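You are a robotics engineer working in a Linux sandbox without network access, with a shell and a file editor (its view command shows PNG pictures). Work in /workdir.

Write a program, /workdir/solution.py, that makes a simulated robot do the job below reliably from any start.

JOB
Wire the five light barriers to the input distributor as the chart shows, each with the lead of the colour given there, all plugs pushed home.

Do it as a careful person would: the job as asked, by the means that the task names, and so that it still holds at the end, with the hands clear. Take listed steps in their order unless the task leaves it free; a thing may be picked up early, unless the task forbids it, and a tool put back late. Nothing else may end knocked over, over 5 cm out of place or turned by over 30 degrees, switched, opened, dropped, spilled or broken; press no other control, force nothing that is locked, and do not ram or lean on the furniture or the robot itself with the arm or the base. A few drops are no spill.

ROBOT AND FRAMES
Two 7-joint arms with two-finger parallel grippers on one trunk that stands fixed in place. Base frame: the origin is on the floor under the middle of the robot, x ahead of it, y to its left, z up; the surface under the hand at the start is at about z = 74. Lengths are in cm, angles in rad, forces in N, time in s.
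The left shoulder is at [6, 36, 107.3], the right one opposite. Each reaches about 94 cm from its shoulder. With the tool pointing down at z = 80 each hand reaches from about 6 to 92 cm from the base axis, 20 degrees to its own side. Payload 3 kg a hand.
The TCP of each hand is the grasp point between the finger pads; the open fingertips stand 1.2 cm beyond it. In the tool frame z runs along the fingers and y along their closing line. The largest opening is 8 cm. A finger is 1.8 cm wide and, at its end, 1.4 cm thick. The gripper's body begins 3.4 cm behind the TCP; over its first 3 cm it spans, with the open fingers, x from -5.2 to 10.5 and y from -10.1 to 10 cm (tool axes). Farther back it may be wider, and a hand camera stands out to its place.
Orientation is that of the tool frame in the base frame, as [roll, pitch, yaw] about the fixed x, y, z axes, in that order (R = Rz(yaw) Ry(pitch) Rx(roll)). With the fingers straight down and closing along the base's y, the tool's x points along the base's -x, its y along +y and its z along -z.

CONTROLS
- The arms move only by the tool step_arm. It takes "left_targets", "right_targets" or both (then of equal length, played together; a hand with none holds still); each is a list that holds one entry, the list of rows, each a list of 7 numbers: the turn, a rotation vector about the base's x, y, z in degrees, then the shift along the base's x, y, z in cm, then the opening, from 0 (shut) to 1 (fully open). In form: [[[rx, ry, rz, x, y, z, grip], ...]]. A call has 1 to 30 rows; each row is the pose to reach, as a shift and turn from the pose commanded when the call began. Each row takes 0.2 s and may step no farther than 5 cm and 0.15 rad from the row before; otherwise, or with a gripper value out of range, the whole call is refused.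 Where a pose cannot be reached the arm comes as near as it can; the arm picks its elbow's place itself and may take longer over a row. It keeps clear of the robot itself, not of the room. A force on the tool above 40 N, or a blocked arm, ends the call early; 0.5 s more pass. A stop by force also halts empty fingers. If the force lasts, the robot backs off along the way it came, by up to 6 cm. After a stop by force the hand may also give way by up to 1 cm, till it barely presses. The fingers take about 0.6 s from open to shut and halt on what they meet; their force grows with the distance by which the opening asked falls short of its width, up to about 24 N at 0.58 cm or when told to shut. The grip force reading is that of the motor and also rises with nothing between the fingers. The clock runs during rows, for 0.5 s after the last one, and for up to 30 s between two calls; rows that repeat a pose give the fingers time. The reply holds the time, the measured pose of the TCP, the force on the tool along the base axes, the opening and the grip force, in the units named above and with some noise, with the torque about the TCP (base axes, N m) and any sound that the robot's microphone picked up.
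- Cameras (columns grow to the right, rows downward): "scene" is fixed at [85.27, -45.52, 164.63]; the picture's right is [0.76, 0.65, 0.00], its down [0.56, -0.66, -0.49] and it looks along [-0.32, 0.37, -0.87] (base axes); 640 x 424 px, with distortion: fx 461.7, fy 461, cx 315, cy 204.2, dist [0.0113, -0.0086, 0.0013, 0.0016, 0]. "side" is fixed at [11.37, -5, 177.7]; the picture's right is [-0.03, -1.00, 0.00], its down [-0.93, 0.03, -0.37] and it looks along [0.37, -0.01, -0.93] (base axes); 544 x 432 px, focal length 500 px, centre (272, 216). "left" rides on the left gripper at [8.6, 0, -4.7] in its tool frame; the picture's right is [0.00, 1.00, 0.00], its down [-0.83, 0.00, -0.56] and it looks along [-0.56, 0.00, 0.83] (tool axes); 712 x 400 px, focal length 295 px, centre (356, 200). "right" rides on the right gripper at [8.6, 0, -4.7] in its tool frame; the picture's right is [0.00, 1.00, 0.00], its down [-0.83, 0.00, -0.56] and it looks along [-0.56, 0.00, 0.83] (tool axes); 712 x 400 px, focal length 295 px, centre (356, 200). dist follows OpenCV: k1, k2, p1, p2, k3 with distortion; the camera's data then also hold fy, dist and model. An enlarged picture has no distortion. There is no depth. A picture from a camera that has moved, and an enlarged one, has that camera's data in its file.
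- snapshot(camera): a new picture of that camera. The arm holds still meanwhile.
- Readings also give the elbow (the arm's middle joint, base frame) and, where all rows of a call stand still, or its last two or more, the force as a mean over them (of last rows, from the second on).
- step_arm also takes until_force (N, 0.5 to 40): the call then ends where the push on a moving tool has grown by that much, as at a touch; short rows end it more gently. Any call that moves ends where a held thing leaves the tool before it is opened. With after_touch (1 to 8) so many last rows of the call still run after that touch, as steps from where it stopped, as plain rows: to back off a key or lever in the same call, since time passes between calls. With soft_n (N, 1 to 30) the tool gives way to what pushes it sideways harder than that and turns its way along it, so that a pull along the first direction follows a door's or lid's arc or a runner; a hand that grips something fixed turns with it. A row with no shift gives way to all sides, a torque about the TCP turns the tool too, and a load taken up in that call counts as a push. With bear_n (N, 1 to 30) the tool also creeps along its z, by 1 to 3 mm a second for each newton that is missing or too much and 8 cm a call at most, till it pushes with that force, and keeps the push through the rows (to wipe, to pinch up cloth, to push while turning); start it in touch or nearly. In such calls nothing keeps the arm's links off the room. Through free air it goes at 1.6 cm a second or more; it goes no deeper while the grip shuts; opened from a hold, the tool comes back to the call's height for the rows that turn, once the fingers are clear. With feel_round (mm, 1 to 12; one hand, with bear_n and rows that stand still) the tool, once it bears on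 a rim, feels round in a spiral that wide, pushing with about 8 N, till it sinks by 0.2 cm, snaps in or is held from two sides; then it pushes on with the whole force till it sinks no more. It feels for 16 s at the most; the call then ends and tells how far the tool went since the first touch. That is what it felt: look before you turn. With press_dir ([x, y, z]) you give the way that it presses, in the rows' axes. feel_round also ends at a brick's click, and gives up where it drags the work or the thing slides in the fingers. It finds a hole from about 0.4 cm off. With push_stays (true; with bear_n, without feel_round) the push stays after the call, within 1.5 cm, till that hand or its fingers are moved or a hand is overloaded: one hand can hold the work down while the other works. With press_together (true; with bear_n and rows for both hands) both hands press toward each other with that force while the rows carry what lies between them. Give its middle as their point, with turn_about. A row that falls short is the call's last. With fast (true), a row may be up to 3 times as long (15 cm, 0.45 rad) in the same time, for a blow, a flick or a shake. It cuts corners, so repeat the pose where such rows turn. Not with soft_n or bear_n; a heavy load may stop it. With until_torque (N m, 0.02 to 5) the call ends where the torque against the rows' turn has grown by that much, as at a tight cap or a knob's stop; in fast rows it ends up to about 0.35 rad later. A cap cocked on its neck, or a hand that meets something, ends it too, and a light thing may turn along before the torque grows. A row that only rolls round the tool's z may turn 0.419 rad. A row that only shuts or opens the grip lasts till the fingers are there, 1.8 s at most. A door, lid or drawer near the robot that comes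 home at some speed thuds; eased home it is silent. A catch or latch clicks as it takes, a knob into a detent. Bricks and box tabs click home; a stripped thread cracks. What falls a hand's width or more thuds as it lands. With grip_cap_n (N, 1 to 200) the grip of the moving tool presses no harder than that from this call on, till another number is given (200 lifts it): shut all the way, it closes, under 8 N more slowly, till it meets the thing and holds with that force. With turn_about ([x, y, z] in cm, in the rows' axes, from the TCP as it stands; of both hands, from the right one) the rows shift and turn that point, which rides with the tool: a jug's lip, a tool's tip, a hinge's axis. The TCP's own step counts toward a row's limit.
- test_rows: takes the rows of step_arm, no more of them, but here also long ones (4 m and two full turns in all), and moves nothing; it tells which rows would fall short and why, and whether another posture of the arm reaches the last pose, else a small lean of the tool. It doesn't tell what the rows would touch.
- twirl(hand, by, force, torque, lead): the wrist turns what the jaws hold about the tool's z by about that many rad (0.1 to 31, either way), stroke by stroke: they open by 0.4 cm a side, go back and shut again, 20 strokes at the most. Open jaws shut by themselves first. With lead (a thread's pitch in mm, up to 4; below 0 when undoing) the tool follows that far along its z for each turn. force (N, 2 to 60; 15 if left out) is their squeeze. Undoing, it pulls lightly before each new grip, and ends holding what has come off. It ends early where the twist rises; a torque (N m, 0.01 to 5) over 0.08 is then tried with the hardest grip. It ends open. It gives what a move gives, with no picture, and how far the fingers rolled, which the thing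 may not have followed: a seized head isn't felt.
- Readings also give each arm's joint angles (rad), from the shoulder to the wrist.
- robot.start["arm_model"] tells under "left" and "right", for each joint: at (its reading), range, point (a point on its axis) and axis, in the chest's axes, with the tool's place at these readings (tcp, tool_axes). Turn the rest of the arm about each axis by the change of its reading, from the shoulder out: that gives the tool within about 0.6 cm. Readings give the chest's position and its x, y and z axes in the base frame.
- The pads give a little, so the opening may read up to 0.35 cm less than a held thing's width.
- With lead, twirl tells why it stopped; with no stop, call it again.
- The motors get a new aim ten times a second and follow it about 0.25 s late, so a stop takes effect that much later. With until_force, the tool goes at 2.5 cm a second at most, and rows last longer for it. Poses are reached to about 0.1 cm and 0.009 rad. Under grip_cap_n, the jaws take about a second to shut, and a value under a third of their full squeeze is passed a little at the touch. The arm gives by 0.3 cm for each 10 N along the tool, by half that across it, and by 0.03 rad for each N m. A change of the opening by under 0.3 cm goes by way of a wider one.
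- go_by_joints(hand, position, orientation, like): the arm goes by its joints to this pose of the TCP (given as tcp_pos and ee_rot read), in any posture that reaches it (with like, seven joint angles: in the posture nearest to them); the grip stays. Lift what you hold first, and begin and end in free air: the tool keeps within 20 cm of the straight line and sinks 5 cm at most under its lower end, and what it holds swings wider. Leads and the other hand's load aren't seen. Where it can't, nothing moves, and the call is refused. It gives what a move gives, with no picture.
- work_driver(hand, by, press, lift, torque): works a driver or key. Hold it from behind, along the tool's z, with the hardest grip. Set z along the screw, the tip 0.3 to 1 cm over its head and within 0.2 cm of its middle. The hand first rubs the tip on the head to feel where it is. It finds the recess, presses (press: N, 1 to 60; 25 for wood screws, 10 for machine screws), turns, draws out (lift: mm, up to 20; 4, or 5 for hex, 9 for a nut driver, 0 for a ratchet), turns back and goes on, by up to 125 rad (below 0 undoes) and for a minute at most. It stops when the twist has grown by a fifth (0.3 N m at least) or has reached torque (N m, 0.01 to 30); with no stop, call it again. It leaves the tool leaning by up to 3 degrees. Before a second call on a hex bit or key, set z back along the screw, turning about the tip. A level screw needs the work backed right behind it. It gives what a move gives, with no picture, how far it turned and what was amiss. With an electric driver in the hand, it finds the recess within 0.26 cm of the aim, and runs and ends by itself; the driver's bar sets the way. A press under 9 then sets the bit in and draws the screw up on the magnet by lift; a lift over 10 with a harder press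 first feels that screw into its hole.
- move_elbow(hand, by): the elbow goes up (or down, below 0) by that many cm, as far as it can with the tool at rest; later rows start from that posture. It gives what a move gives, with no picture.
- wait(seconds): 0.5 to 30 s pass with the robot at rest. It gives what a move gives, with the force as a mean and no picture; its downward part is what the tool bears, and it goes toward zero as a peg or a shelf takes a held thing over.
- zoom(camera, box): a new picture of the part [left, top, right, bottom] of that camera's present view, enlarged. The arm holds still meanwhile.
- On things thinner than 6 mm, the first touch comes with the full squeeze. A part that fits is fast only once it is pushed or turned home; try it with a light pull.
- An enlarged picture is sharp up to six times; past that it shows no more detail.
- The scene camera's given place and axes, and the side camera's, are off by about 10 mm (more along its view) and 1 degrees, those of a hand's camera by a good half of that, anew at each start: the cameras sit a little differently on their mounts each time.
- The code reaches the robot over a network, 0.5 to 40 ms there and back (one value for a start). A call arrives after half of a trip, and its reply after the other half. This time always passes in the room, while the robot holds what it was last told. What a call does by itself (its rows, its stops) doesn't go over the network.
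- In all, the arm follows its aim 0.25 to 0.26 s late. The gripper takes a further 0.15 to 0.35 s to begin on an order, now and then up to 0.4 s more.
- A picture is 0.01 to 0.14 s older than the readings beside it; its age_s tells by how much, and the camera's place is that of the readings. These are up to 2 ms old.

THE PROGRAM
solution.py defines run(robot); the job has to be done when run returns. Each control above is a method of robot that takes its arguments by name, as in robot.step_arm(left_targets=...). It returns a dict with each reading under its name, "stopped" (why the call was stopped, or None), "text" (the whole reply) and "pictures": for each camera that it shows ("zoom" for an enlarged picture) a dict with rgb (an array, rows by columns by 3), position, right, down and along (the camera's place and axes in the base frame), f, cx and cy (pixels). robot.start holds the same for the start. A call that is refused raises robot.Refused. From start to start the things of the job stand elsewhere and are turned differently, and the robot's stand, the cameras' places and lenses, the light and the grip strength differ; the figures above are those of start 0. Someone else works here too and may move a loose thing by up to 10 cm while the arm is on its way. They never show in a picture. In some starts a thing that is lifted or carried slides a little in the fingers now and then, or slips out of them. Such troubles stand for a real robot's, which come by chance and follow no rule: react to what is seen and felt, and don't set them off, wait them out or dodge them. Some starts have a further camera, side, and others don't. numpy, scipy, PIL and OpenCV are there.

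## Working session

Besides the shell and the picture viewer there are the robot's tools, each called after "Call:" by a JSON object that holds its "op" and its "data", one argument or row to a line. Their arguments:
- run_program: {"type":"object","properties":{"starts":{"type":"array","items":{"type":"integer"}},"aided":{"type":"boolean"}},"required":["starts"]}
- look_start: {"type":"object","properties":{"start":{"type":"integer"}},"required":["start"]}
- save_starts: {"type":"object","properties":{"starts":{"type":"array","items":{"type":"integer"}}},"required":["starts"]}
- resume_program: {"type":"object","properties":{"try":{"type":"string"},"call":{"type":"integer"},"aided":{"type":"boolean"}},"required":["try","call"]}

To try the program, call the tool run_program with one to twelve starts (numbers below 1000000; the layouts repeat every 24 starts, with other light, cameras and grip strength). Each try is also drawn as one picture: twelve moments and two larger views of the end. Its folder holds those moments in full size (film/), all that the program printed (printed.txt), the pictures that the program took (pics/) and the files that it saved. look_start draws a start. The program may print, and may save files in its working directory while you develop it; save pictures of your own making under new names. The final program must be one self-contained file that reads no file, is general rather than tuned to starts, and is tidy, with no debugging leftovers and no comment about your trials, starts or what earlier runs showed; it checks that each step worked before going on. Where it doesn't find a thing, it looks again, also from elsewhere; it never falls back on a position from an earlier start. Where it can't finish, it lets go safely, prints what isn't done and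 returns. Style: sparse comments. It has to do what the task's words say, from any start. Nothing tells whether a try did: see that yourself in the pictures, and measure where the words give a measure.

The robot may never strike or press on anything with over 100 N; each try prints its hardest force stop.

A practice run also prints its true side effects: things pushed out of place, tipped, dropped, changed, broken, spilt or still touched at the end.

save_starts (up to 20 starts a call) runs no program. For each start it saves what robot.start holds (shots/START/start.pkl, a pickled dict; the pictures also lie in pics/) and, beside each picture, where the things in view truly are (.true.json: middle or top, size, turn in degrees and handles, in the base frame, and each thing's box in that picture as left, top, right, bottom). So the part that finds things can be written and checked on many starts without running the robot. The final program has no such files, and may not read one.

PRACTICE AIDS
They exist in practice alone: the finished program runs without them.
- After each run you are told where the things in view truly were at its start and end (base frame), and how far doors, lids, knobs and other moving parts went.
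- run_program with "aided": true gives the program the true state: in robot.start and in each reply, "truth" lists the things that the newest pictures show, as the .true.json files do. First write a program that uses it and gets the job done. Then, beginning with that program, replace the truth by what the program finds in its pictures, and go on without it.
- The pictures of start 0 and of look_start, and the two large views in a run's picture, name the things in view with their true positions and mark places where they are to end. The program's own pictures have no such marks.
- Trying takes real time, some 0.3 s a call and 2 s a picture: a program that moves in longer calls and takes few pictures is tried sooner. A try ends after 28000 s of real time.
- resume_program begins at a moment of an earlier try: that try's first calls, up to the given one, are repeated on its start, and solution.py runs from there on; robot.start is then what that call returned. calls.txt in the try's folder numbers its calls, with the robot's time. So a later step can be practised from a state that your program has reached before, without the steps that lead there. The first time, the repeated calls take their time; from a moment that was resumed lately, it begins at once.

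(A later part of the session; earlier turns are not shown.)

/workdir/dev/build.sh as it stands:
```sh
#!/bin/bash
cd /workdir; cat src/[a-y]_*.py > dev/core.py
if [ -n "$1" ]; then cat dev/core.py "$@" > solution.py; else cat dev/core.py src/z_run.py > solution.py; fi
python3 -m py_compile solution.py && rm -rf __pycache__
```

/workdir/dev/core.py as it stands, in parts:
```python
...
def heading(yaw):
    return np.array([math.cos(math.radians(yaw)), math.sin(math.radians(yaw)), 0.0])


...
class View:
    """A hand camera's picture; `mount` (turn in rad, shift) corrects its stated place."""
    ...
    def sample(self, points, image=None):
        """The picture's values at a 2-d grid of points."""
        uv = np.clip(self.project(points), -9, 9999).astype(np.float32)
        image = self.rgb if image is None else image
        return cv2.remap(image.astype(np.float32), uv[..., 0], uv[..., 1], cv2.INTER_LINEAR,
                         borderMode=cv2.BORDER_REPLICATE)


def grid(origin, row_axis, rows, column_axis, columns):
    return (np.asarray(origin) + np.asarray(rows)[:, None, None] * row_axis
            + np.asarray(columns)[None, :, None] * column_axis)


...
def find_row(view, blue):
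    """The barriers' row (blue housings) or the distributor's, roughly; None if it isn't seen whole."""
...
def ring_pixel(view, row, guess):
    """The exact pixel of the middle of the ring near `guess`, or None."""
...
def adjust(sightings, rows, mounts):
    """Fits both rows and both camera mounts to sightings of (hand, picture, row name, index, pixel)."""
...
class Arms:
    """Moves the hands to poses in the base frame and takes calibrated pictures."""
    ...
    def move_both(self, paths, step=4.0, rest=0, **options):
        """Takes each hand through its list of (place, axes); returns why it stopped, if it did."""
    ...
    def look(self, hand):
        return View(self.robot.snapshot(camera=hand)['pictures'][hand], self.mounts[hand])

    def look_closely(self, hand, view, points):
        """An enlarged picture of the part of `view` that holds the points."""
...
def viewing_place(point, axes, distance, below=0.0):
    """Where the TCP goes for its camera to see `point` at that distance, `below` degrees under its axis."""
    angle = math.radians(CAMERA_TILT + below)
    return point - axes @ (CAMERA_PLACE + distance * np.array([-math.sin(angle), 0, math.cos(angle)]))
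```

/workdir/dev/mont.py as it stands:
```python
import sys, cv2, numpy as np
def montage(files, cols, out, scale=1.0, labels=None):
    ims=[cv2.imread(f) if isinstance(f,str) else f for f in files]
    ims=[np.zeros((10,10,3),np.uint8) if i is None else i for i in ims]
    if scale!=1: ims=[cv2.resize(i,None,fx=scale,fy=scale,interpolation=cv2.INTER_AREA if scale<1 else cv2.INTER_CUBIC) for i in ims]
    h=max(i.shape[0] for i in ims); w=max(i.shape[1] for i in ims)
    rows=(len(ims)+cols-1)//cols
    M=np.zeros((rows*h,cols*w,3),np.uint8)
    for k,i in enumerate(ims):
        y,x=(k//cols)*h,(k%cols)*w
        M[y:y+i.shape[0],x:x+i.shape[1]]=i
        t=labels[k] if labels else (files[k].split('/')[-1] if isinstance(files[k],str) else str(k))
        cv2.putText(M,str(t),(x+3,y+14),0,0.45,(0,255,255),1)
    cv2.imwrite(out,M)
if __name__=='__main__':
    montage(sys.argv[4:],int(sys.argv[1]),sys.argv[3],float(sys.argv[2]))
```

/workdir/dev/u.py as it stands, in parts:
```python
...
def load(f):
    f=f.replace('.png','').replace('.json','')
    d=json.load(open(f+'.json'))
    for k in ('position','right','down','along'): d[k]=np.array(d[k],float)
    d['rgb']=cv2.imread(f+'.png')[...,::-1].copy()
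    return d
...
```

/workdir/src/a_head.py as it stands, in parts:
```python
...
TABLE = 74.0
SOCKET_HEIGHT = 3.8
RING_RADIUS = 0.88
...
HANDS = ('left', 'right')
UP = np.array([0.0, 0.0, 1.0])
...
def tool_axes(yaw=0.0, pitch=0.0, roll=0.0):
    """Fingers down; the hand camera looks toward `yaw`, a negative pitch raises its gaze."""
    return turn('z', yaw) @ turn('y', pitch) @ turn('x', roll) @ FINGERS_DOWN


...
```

View /workdir/start0/pics/000_scene.png

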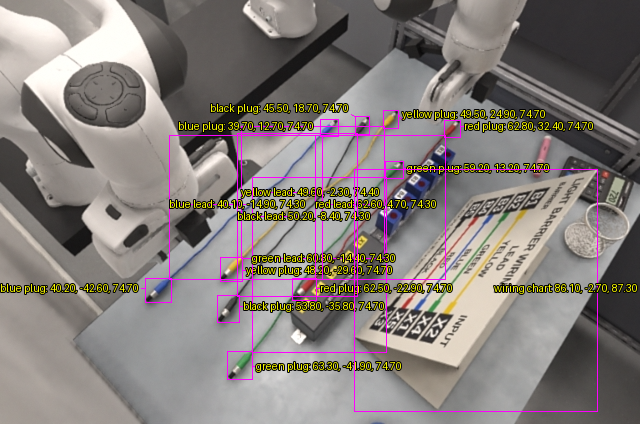

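```bash
cd /workdir && cat dev/e2.py dev/e3.py dev/e4.py; ls runs/009_start0 runs/009_start0/pics runs/005_start9/pics runs/006_start0/pics runs/007_start0/pics; ls view
```

```text
def run(robot):
    np.set_printoptions(precision=2, suppress=True, linewidth=200)
    a = Arms(robot); h = 'left'; a.grip[h] = 0
    a.mounts[h] = np.array([*np.radians([-0.21,-0.23,0.35]),-0.65,0.29,-1.03])
    row = Row([64.9,9.06,78.19],0.11,4.991); s = row.sockets[0]; R = tool_axes(row.yaw)
    pre = s - 4.0 * row.inward + 0.57 * UP
    a.move(h, pre, R); a.settle(h, pre, R); brief(a, h, 'pre')
    for k in range(16):
        st = a.move(h, pre + (0.4 + 0.15 * k) * row.inward, R); brief(a, h, 'in')
        if abs(a.force(h)[0]) > 18 or st: break
    v = a.look(h); a.look_closely(h, v, s + np.array([[0, 3, 1], [-7, -3, 0]]))
    p = a.place(h)
    for k in range(12):
        st = a.move(h, p - (0.15 * k) * row.inward, R); brief(a, h, 'out')
    for off in ([0, 0.2, 0], [0, 0, 0.3], [0, -0.25, -0.25]):
        a.move(h, pre + off, R); a.settle(h, pre + off, R); brief(a, h, 'pre')
        v = a.look(h); a.look_closely(h, v, s + np.array([[0, 3, 1], [-7, -3, 0]]))
        a.move(h, pre + off + 1.0 * row.inward, R, until_force=2, step=0.2); brief(a, h, 'touch')
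        a.move(h, rest=4, bear_n=15, feel_round=5, press_dir=row.inward.tolist()); brief(a, h, 'feel')
        v = a.look(h); a.look_closely(h, v, s + np.array([[0, 3, 1], [-7, -3, 0]]))
        a.move(h, a.place(h) - 2 * row.inward, step=0.3); brief(a, h, 'back')
def run(robot):
    np.set_printoptions(precision=2, suppress=True, linewidth=200)
    a = Arms(robot); h = 'left'
    a.move(h, [55, 20, 100], tool_axes())
    def test(p, yaw, pitch=0):
        poses = [([p[0], p[1], 90], tool_axes(yaw / 2, pitch)), ([p[0], p[1], 88], tool_axes(yaw, pitch)), (p, None)]
        r = robot.test_rows(left_targets=[[[float(v) for v in r] for r in a.rows(h, poses, 400)][::4] + [[float(v) for v in a.rows(h, poses, 400)[-1]]]])
        print(p, yaw, pitch, {k: v for k, v in r.items() if k not in ('truth', 'text')} if yaw == 100 else '', r['text'][:420])
    for yaw in (100, 115, 130, 150): test([55, 8, 75.3], yaw)
    for yaw in (115, 130): test([72, 8, 75.3], yaw)
    for x, pitch in ((76, 0), (78, 0), (78, -6), (80, -12)): test([x, -1, 78.7], 0, pitch)
    test([28, 20, 100], 90); test([55, 0, 75.3], -170)
def run(robot):
    np.set_printoptions(precision=2, suppress=True, linewidth=200)
    a = Arms(robot)
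    h = 'right'; R = tool_axes()
    a.move_both({'left': [([58, 30, 95], tool_axes(45))], 'right': [([57, -14, 90], R)]})
    for z in (78.7, 78.2, 77.4, 76.0):
        a.move(h, [58.5, -14, z], R, opening=2)
        st = a.move(h, [63.6, -14, z], R, until_force=3, step=0.5); print('probe', z, a.place(h), bool(st))
        a.move(h, [58.5, -14, z], R)
    a.move(h, [45, -28, 108], tool_axes(0, 10), opening=8)
    h = 'left'
    R = tool_axes(89); P = np.array([62.8, 31.8, 74.75])
    a.move(h, P + 8 * UP, R, opening=3)
    a.move(h, P + 1.5 * UP, R); a.move(h, P + 0.55 * UP, R); a.move(h, opening=0, rest=1); brief(a, h, 'shut')
    a.move(h, P + [0, -2, 8], R)
    B = np.array([62.5, -22.9, 74.7])
    for ang, rad, z in [(15, 50, 92), (30, 47, 100), (45, 46, 100), (45, 52, 100), (45, 58, 100), (45, 62, 100)]:
        p = B + rad * heading(90 + ang); p[2] = z
        a.move(h, p, tool_axes(89), step=3); a.robot.snapshot(camera='side'); a.reply = a.robot.wait(seconds=0.5)
        print(p, a.force(h), [(t['centre'], t['yaw'], t['tilt']) for t in tplugs(a, 'red') + tplugs(a, 'green')])
    a.look('right')
    s = np.array([64.9, 4.07, 78.19])
    a.move(h, s + [-14, 6, 8], tool_axes(30), step=3)
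    a.move(h, s + [-5, 0, 0.55], tool_axes(0), step=3)
    a.look('right'); a.robot.snapshot(camera='side'); a.reply = a.robot.wait(seconds=0.5)
    print([(t['centre'], t['yaw'], t['tilt']) for t in tplugs(a, 'red') + tplugs(a, 'green')])
runs/005_start9/pics:
000_left.json
000_left.png
000_right.json
000_right.png
000_scene.json
000_scene.png
000_side.json
000_side.png
002_left.json
002_left.png
003_right.json
003_right.png
005_left.json
005_left.png
006_right.json
006_right.png

runs/006_start0/pics:
000_left.json
000_left.png
000_right.json
000_right.png
000_scene.json
000_scene.png
000_side.json
000_side.png
002_left.json
002_left.png
003_right.json
003_right.png
005_left.json
005_left.png
006_right.json
006_right.png
009_left.json
009_left.png
010_right.json
010_right.png
012_left.json
012_left.png
013_right.json
013_right.png
015_left.json
015_left.png
016_right.json
016_right.png
019_left.json
019_left.png
020_right.json
020_right.png
022_left.json
022_left.png
023_right.json
023_right.png
027_left.json
027_left.png
031_left.json
031_left.png
036_left.json
036_left.png
038_left.json
038_left.png
039_zoom.json
039_zoom.png
044_left.json
044_left.png
045_zoom.json
045_zoom.png
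046_side.json
046_side.png
063_left.json
063_left.png
064_zoom.json
064_zoom.png
067_left.json
067_left.png
068_zoom.json
068_zoom.png

runs/007_start0/pics:
045_left.json
045_left.png
066_left.json
066_left.png
067_zoom.json
067_zoom.png
087_left.json
087_left.png
088_zoom.json
088_zoom.png
092_left.json
092_left.png
093_zoom.json
093_zoom.png
097_left.json
097_left.png
098_zoom.json
098_zoom.png
102_left.json
102_left.png
103_zoom.json
103_zoom.png
110_left.json
110_left.png
111_zoom.json
111_zoom.png
115_left.json
115_left.png
116_zoom.json
116_zoom.png

runs/009_start0:
calls.txt
film
film.png
pics
printed.txt
solution.py

runs/009_start0/pics:
000_left.json
000_left.png
000_right.json
000_right.png
000_scene.json
000_scene.png
000_side.json
000_side.png
026_side.json
026_side.png
029_side.json
029_side.png
033_side.json
033_side.png
036_side.json
036_side.png
039_side.json
039_side.png
043_side.json
043_side.png
045_right.json
045_right.png
049_right.json
049_right.png
050_side.json
050_side.png
a.png
b.png
```

```bash
cd /workdir && ls -la view pics | head -40; python3 dev/mont.py 2 1.0 view/m.png runs/005_start{1,5,9,12}/pics/002_left.png runs/005_start{1,5,9,12}/pics/003_right.png; cat runs/005_start9/solution.py | tail -20
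```

```text
pics:
total 8
drwxr-xr-x 2 agent agent 4096 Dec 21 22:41 .
drwxr-xr-x 9 agent agent 4096 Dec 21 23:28 ..

view:
total 5360
drwxr-xr-x 2 agent agent    4096 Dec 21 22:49 .
drwxr-xr-x 9 agent agent    4096 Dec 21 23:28 ..
-rw-r--r-- 1 agent agent 2094369 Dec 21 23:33 a.png
-rw-r--r-- 1 agent agent 3380161 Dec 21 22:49 b.png
            args[h + '_targets'] = [rows + [rows[-1]] * hold]
        s.last = s.robot.step_arm(**args, **kw)
        return s.last
    def mv(s, h, p=None, R=None, g=None, **kw):
        return s.go({h: (p, R, g)}, **kw)
    def snap(s, cam):
        return s.robot.snapshot(camera=cam)['pictures'][cam]
    def brief(s, h, tag=''):
        r = s.last
        print(tag, r['clock'], r[h + '_tcp_pos'], r[h + '_ee_rot'], 'F', r[h + '_ft_force'], 'T', r[h + '_torque'], 'w', r[h + '_grip_width'], r[h + '_grip_force'], r['stopped'],
              [l for l in r['text'].split('\n') if not l.startswith(('left', 'right', 'chest', 'clock'))])

def run(robot):
    b = Bot(robot)
    T = robot.start['truth']
    x0 = max(t['centre'][0] for t in T if 'plug' in t['name']) + 4
    b.go({'left': ([47, 15, 104], DOWN, 1), 'right': ([47, -23, 104], DOWN, 1)})
    b.snap('left'); b.snap('right')
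    b.go({'left': ([55, 12, 100], Ry(-25) @ DOWN, 1), 'right': ([55, -20, 100], Ry(-25) @ DOWN, 1)})
    b.snap('left'); b.snap('right')
```

View /workdir/view/m.png

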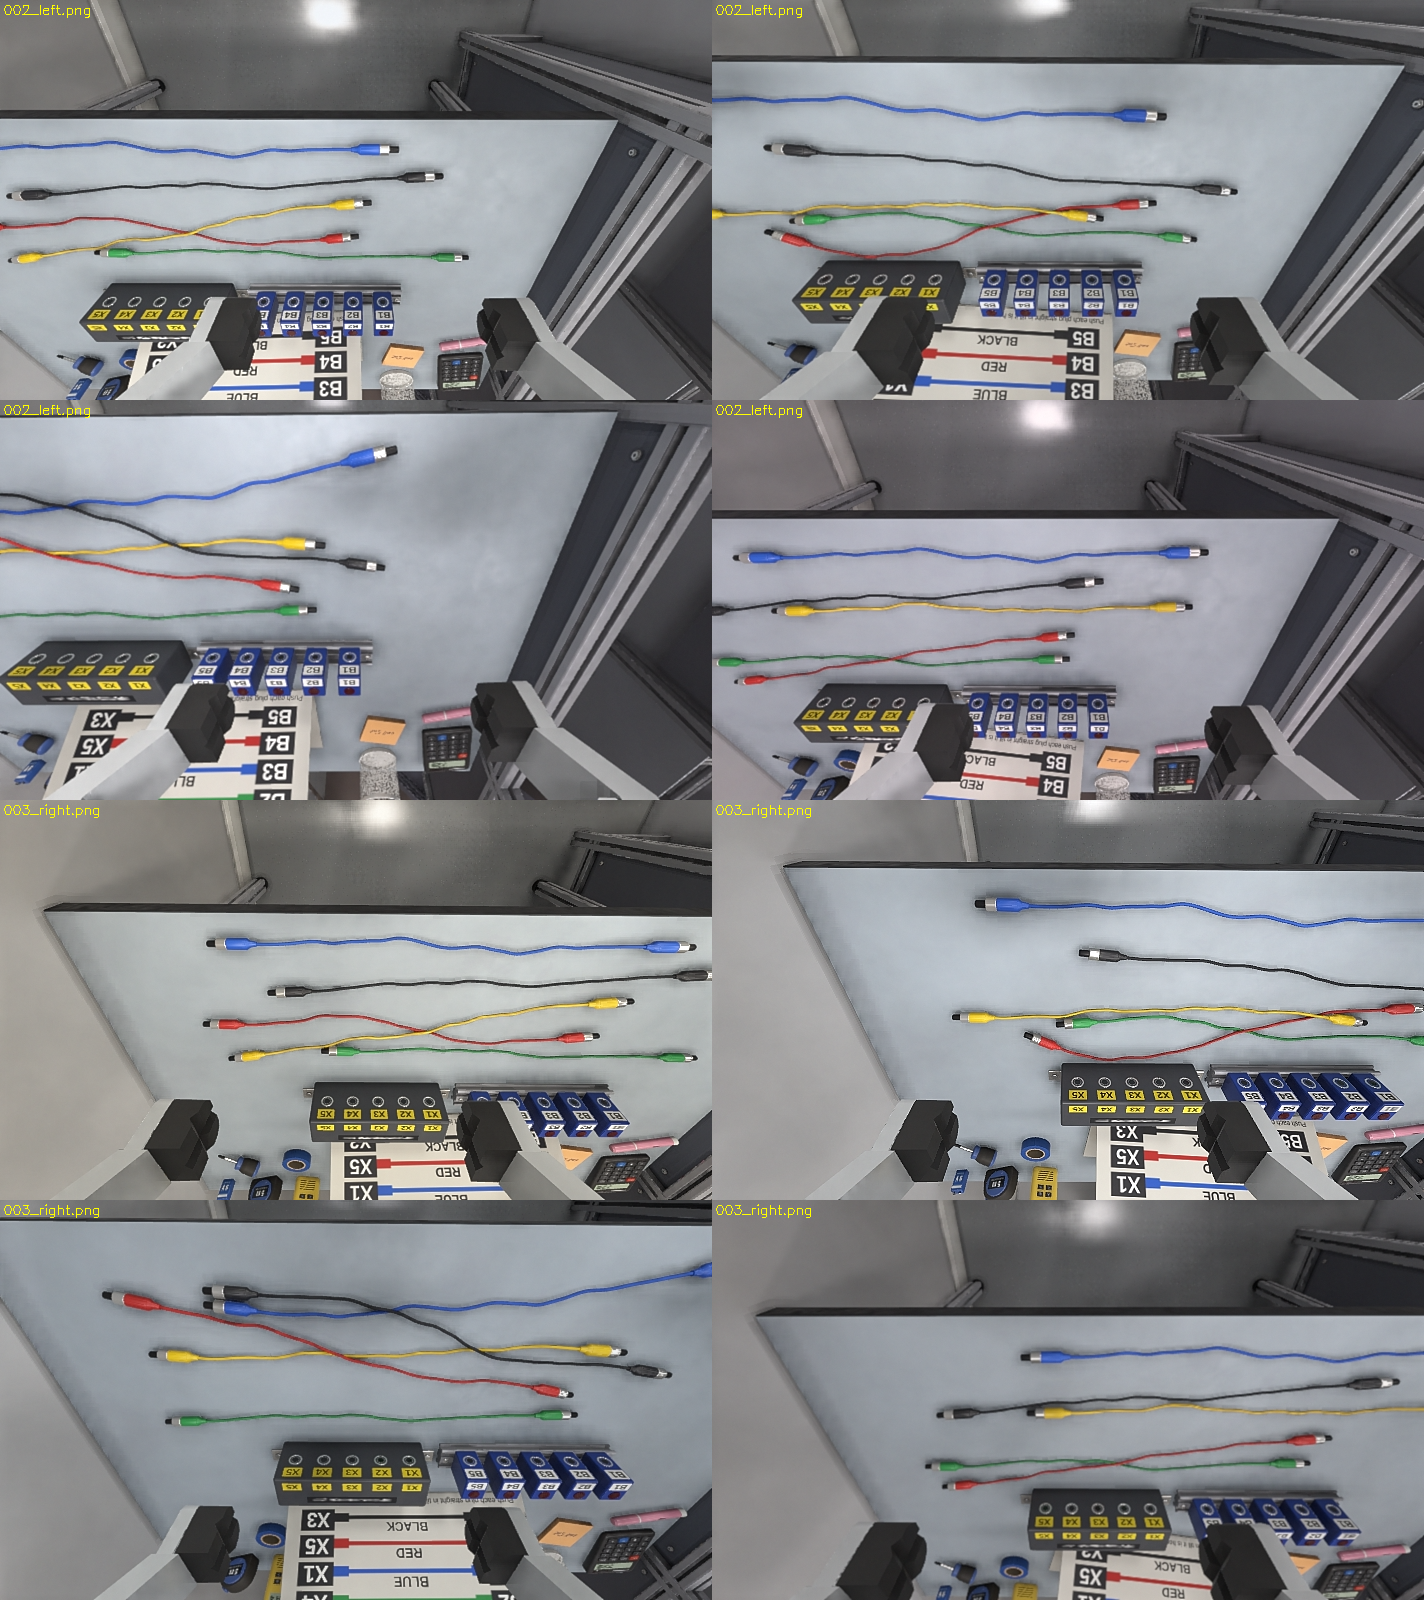

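```bash
cd /workdir && cat > dev/layouts.py <<'E'
import sys; sys.path.insert(0,'dev')
from u import *
from core import *
COL={'red':(0,0,220),'green':(0,160,0),'blue':(230,80,0),'yellow':(0,200,220),'black':(0,0,0)}
ims=[]
for s in range(24):
    T=json.load(open(f'shots/{s}/pics/000_scene.true.json'))['things']
    for cam in ('side','left','right'):
        f=f'shots/{s}/pics/000_{cam}.true.json'
        if os.path.exists(f):
            for t in json.load(open(f))['things']:
                if not any(t['name']==u['name'] and t['centre']==u['centre'] for u in T): T.append(t)
    p=load(f'shots/{s}/pics/000_scene')
    blue=[t['centre'] for t in T if t['name']=='blue plug']
    ch=[t for t in T if t['name']=='wiring chart'][0]['centre']
    xs=np.arange(ch[0]-12,ch[0]-54,-0.2); ys=np.arange(48,-54,-0.2)+ch[1]
    P=grid([0,0,74.4],heading(0),xs,heading(90),ys)
    f=f'shots/{s}/pics/000_side'
    v=View(p)
    im=v.sample(P)[...,::-1].astype(np.uint8).copy()
    ims.append(im)
montage(ims,3,'view/m.png',labels=list(range(24)))
E
python3 dev/layouts.py
```

```text
Traceback (most recent call last):
  File "/workdir/dev/layouts.py", line 15, in <module>
    ch=[t for t in T if t['name']=='wiring chart'][0]['centre']
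       ~~~~~~~~~~~~~~~~~~~~~~~~~~~~~~~~~~~~~~~~~~~^^^
IndexError: list index out of range
```

View /workdir/view/m.png

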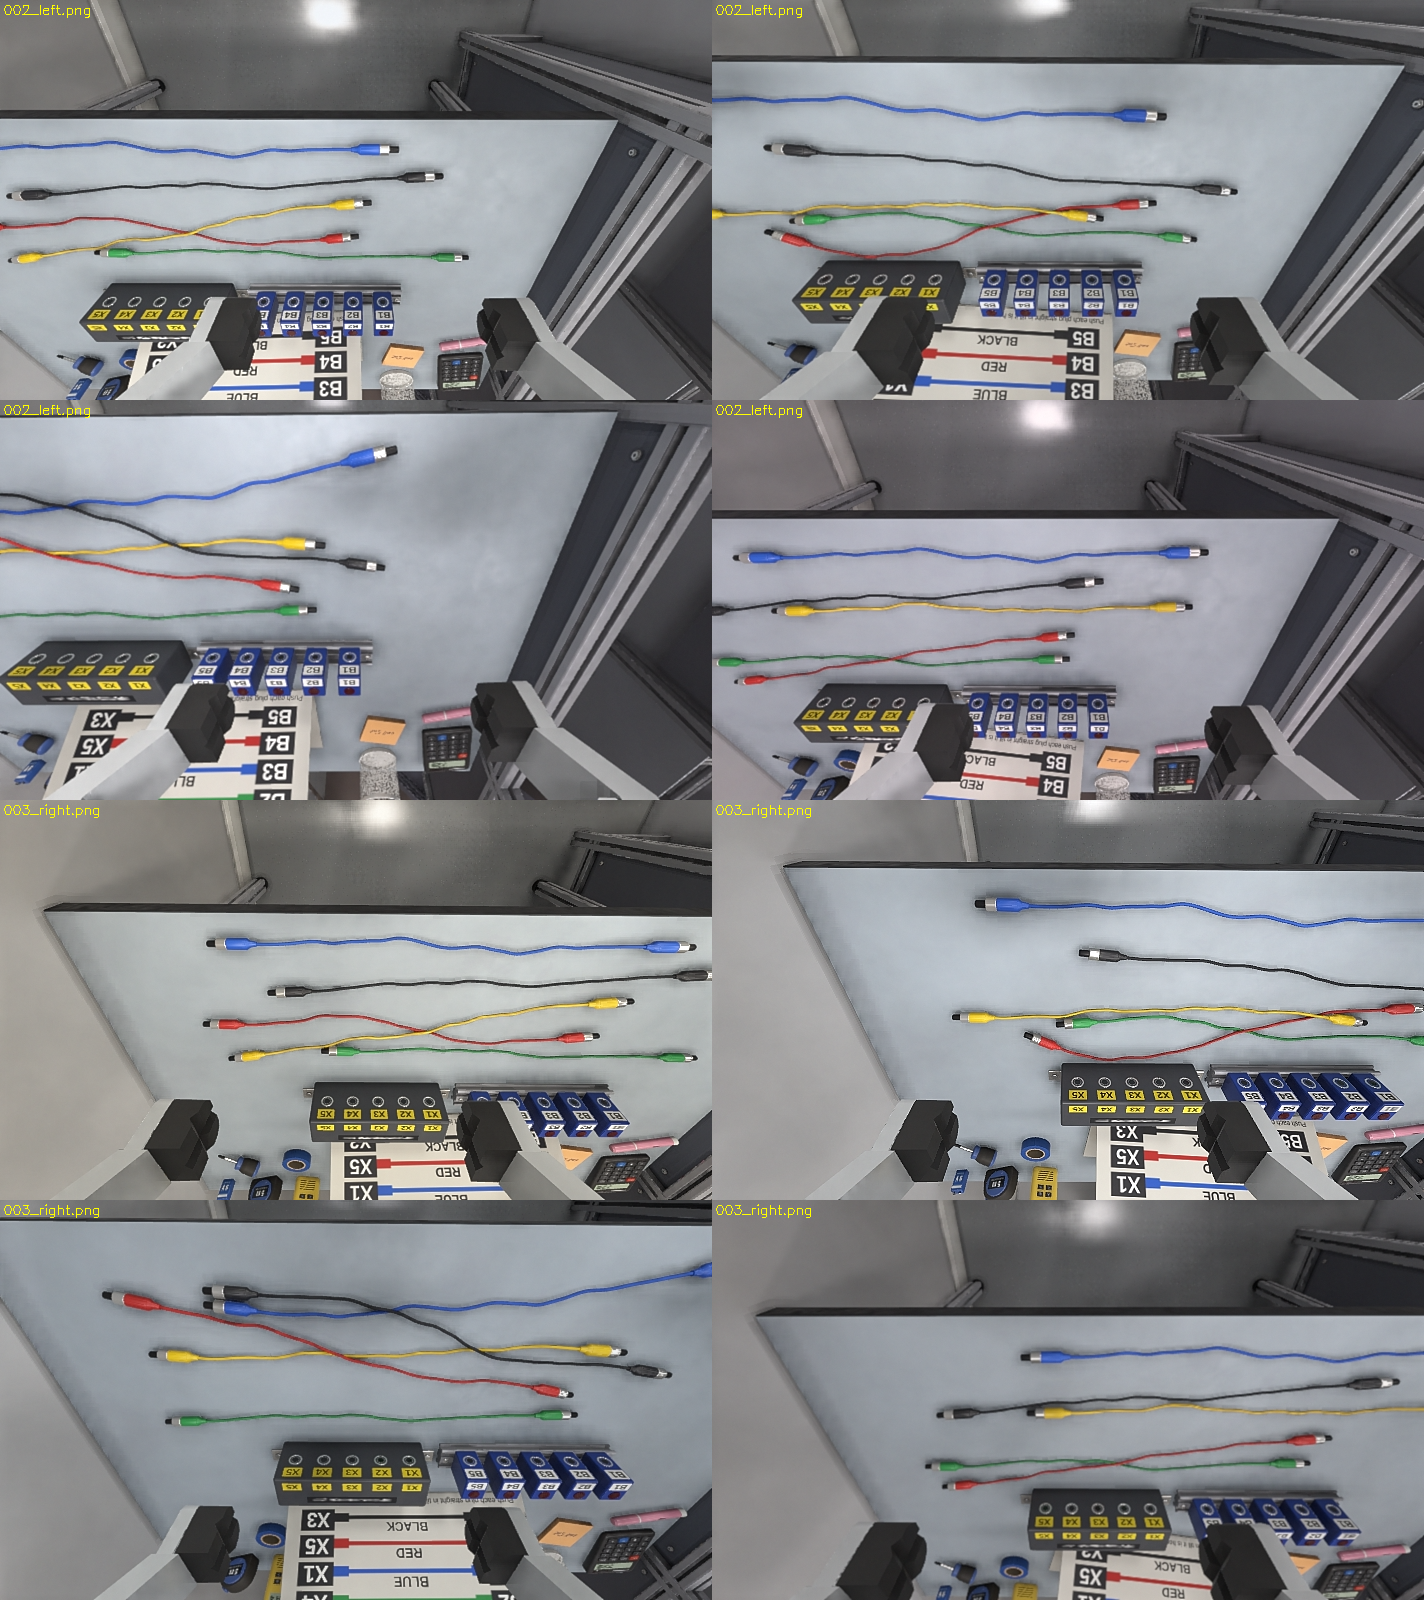

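```bash
cd /workdir && sed -i 's/^SOCKET_HEIGHT = 3.8/SOCKET_HEIGHT = 4.15/' src/a_head.py && cat > dev/e5.py <<'E'
def run(robot):
    import pickle
    np.set_printoptions(precision=2, suppress=True, linewidth=200)
    a = Arms(robot)
    a.move_both({'left': [([50, 13, 102], tool_axes(0, -14))], 'right': [([50, -19, 102], tool_axes(0, -14))]}, rest=1)
    own = {'left': 'barriers', 'right': 'inputs'}
    rows = {own[h]: find_row(a.look(h), h == 'left') for h in HANDS}
    S = []
    keep = {}
    for yaw, pitch, roll, dist in [(0, -15, 0, 30), (28, -8, 0, 23), (0, 0, 16, 22), (-28, -8, 0, 23), (0, 4, -16, 22), (0, -15, 0, 20)]:
        paths = {}
        for h in HANDS:
            R = tool_axes(rows[own[h]].yaw + yaw, pitch, roll)
            paths[h] = [(viewing_place(rows[own[h]].centre, R, dist, 4), R)]
        a.move_both(paths, rest=2)
        for h in HANDS:
            v = a.look(h)
            row = rows[own[h]]
            for k, s in enumerate(row.sockets):
                px = ring_pixel(v, row, s)
                if px is not None: S.append((h, v.picture, own[h], k, px))
            keep['label_' + h] = v.picture
            if dist == 20:
                keep['labelzoom_' + h] = a.look_closely(h, v, [row.sockets[0] + 3 * row.leftward + 4 * UP, row.sockets[4] - 3 * row.leftward - 2 * UP]).picture
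        rows, a.mounts, err = adjust(S, rows, a.mounts)
    c = (rows['barriers'].centre + rows['inputs'].centre) / 2
    R = tool_axes(0, -20)
    a.move_both({'left': [([c[0] - 12, c[1] + 14, 116], R)], 'right': [([c[0] - 12, c[1] - 14, 116], R)]}, rest=1)
    for h in HANDS:
        v = a.look(h); keep['chart_' + h] = v.picture
        keep['chartzoom_' + h] = a.look_closely(h, v, [c + [x, y, z] for y in (-27, 27) for x, z in ((10, -4), (30, 23))]).picture
    R = tool_axes(0, 10)
    a.move_both({'left': [([c[0] - 20, c[1] + 22, 108], R)], 'right': [([c[0] - 20, c[1] - 22, 108], R)]}, rest=2)
    for h in HANDS:
        keep['survey_' + h] = a.look(h).picture
    truth = robot.wait(seconds=0.5).get('truth')
    pickle.dump(dict(keep=keep, rows={k: (r.centre, r.yaw, r.pitch) for k, r in rows.items()}, mounts=a.mounts, truth=truth, truth0=robot.start.get('truth')), open('data.pkl', 'wb'))
    print(len(S), round(err, 3), [(r.centre.round(2), round(r.yaw, 2), round(r.pitch, 3)) for r in rows.values()], a.reply['clock'])
E
dev/build.sh dev/e5.py
```

```text
(no output)
```

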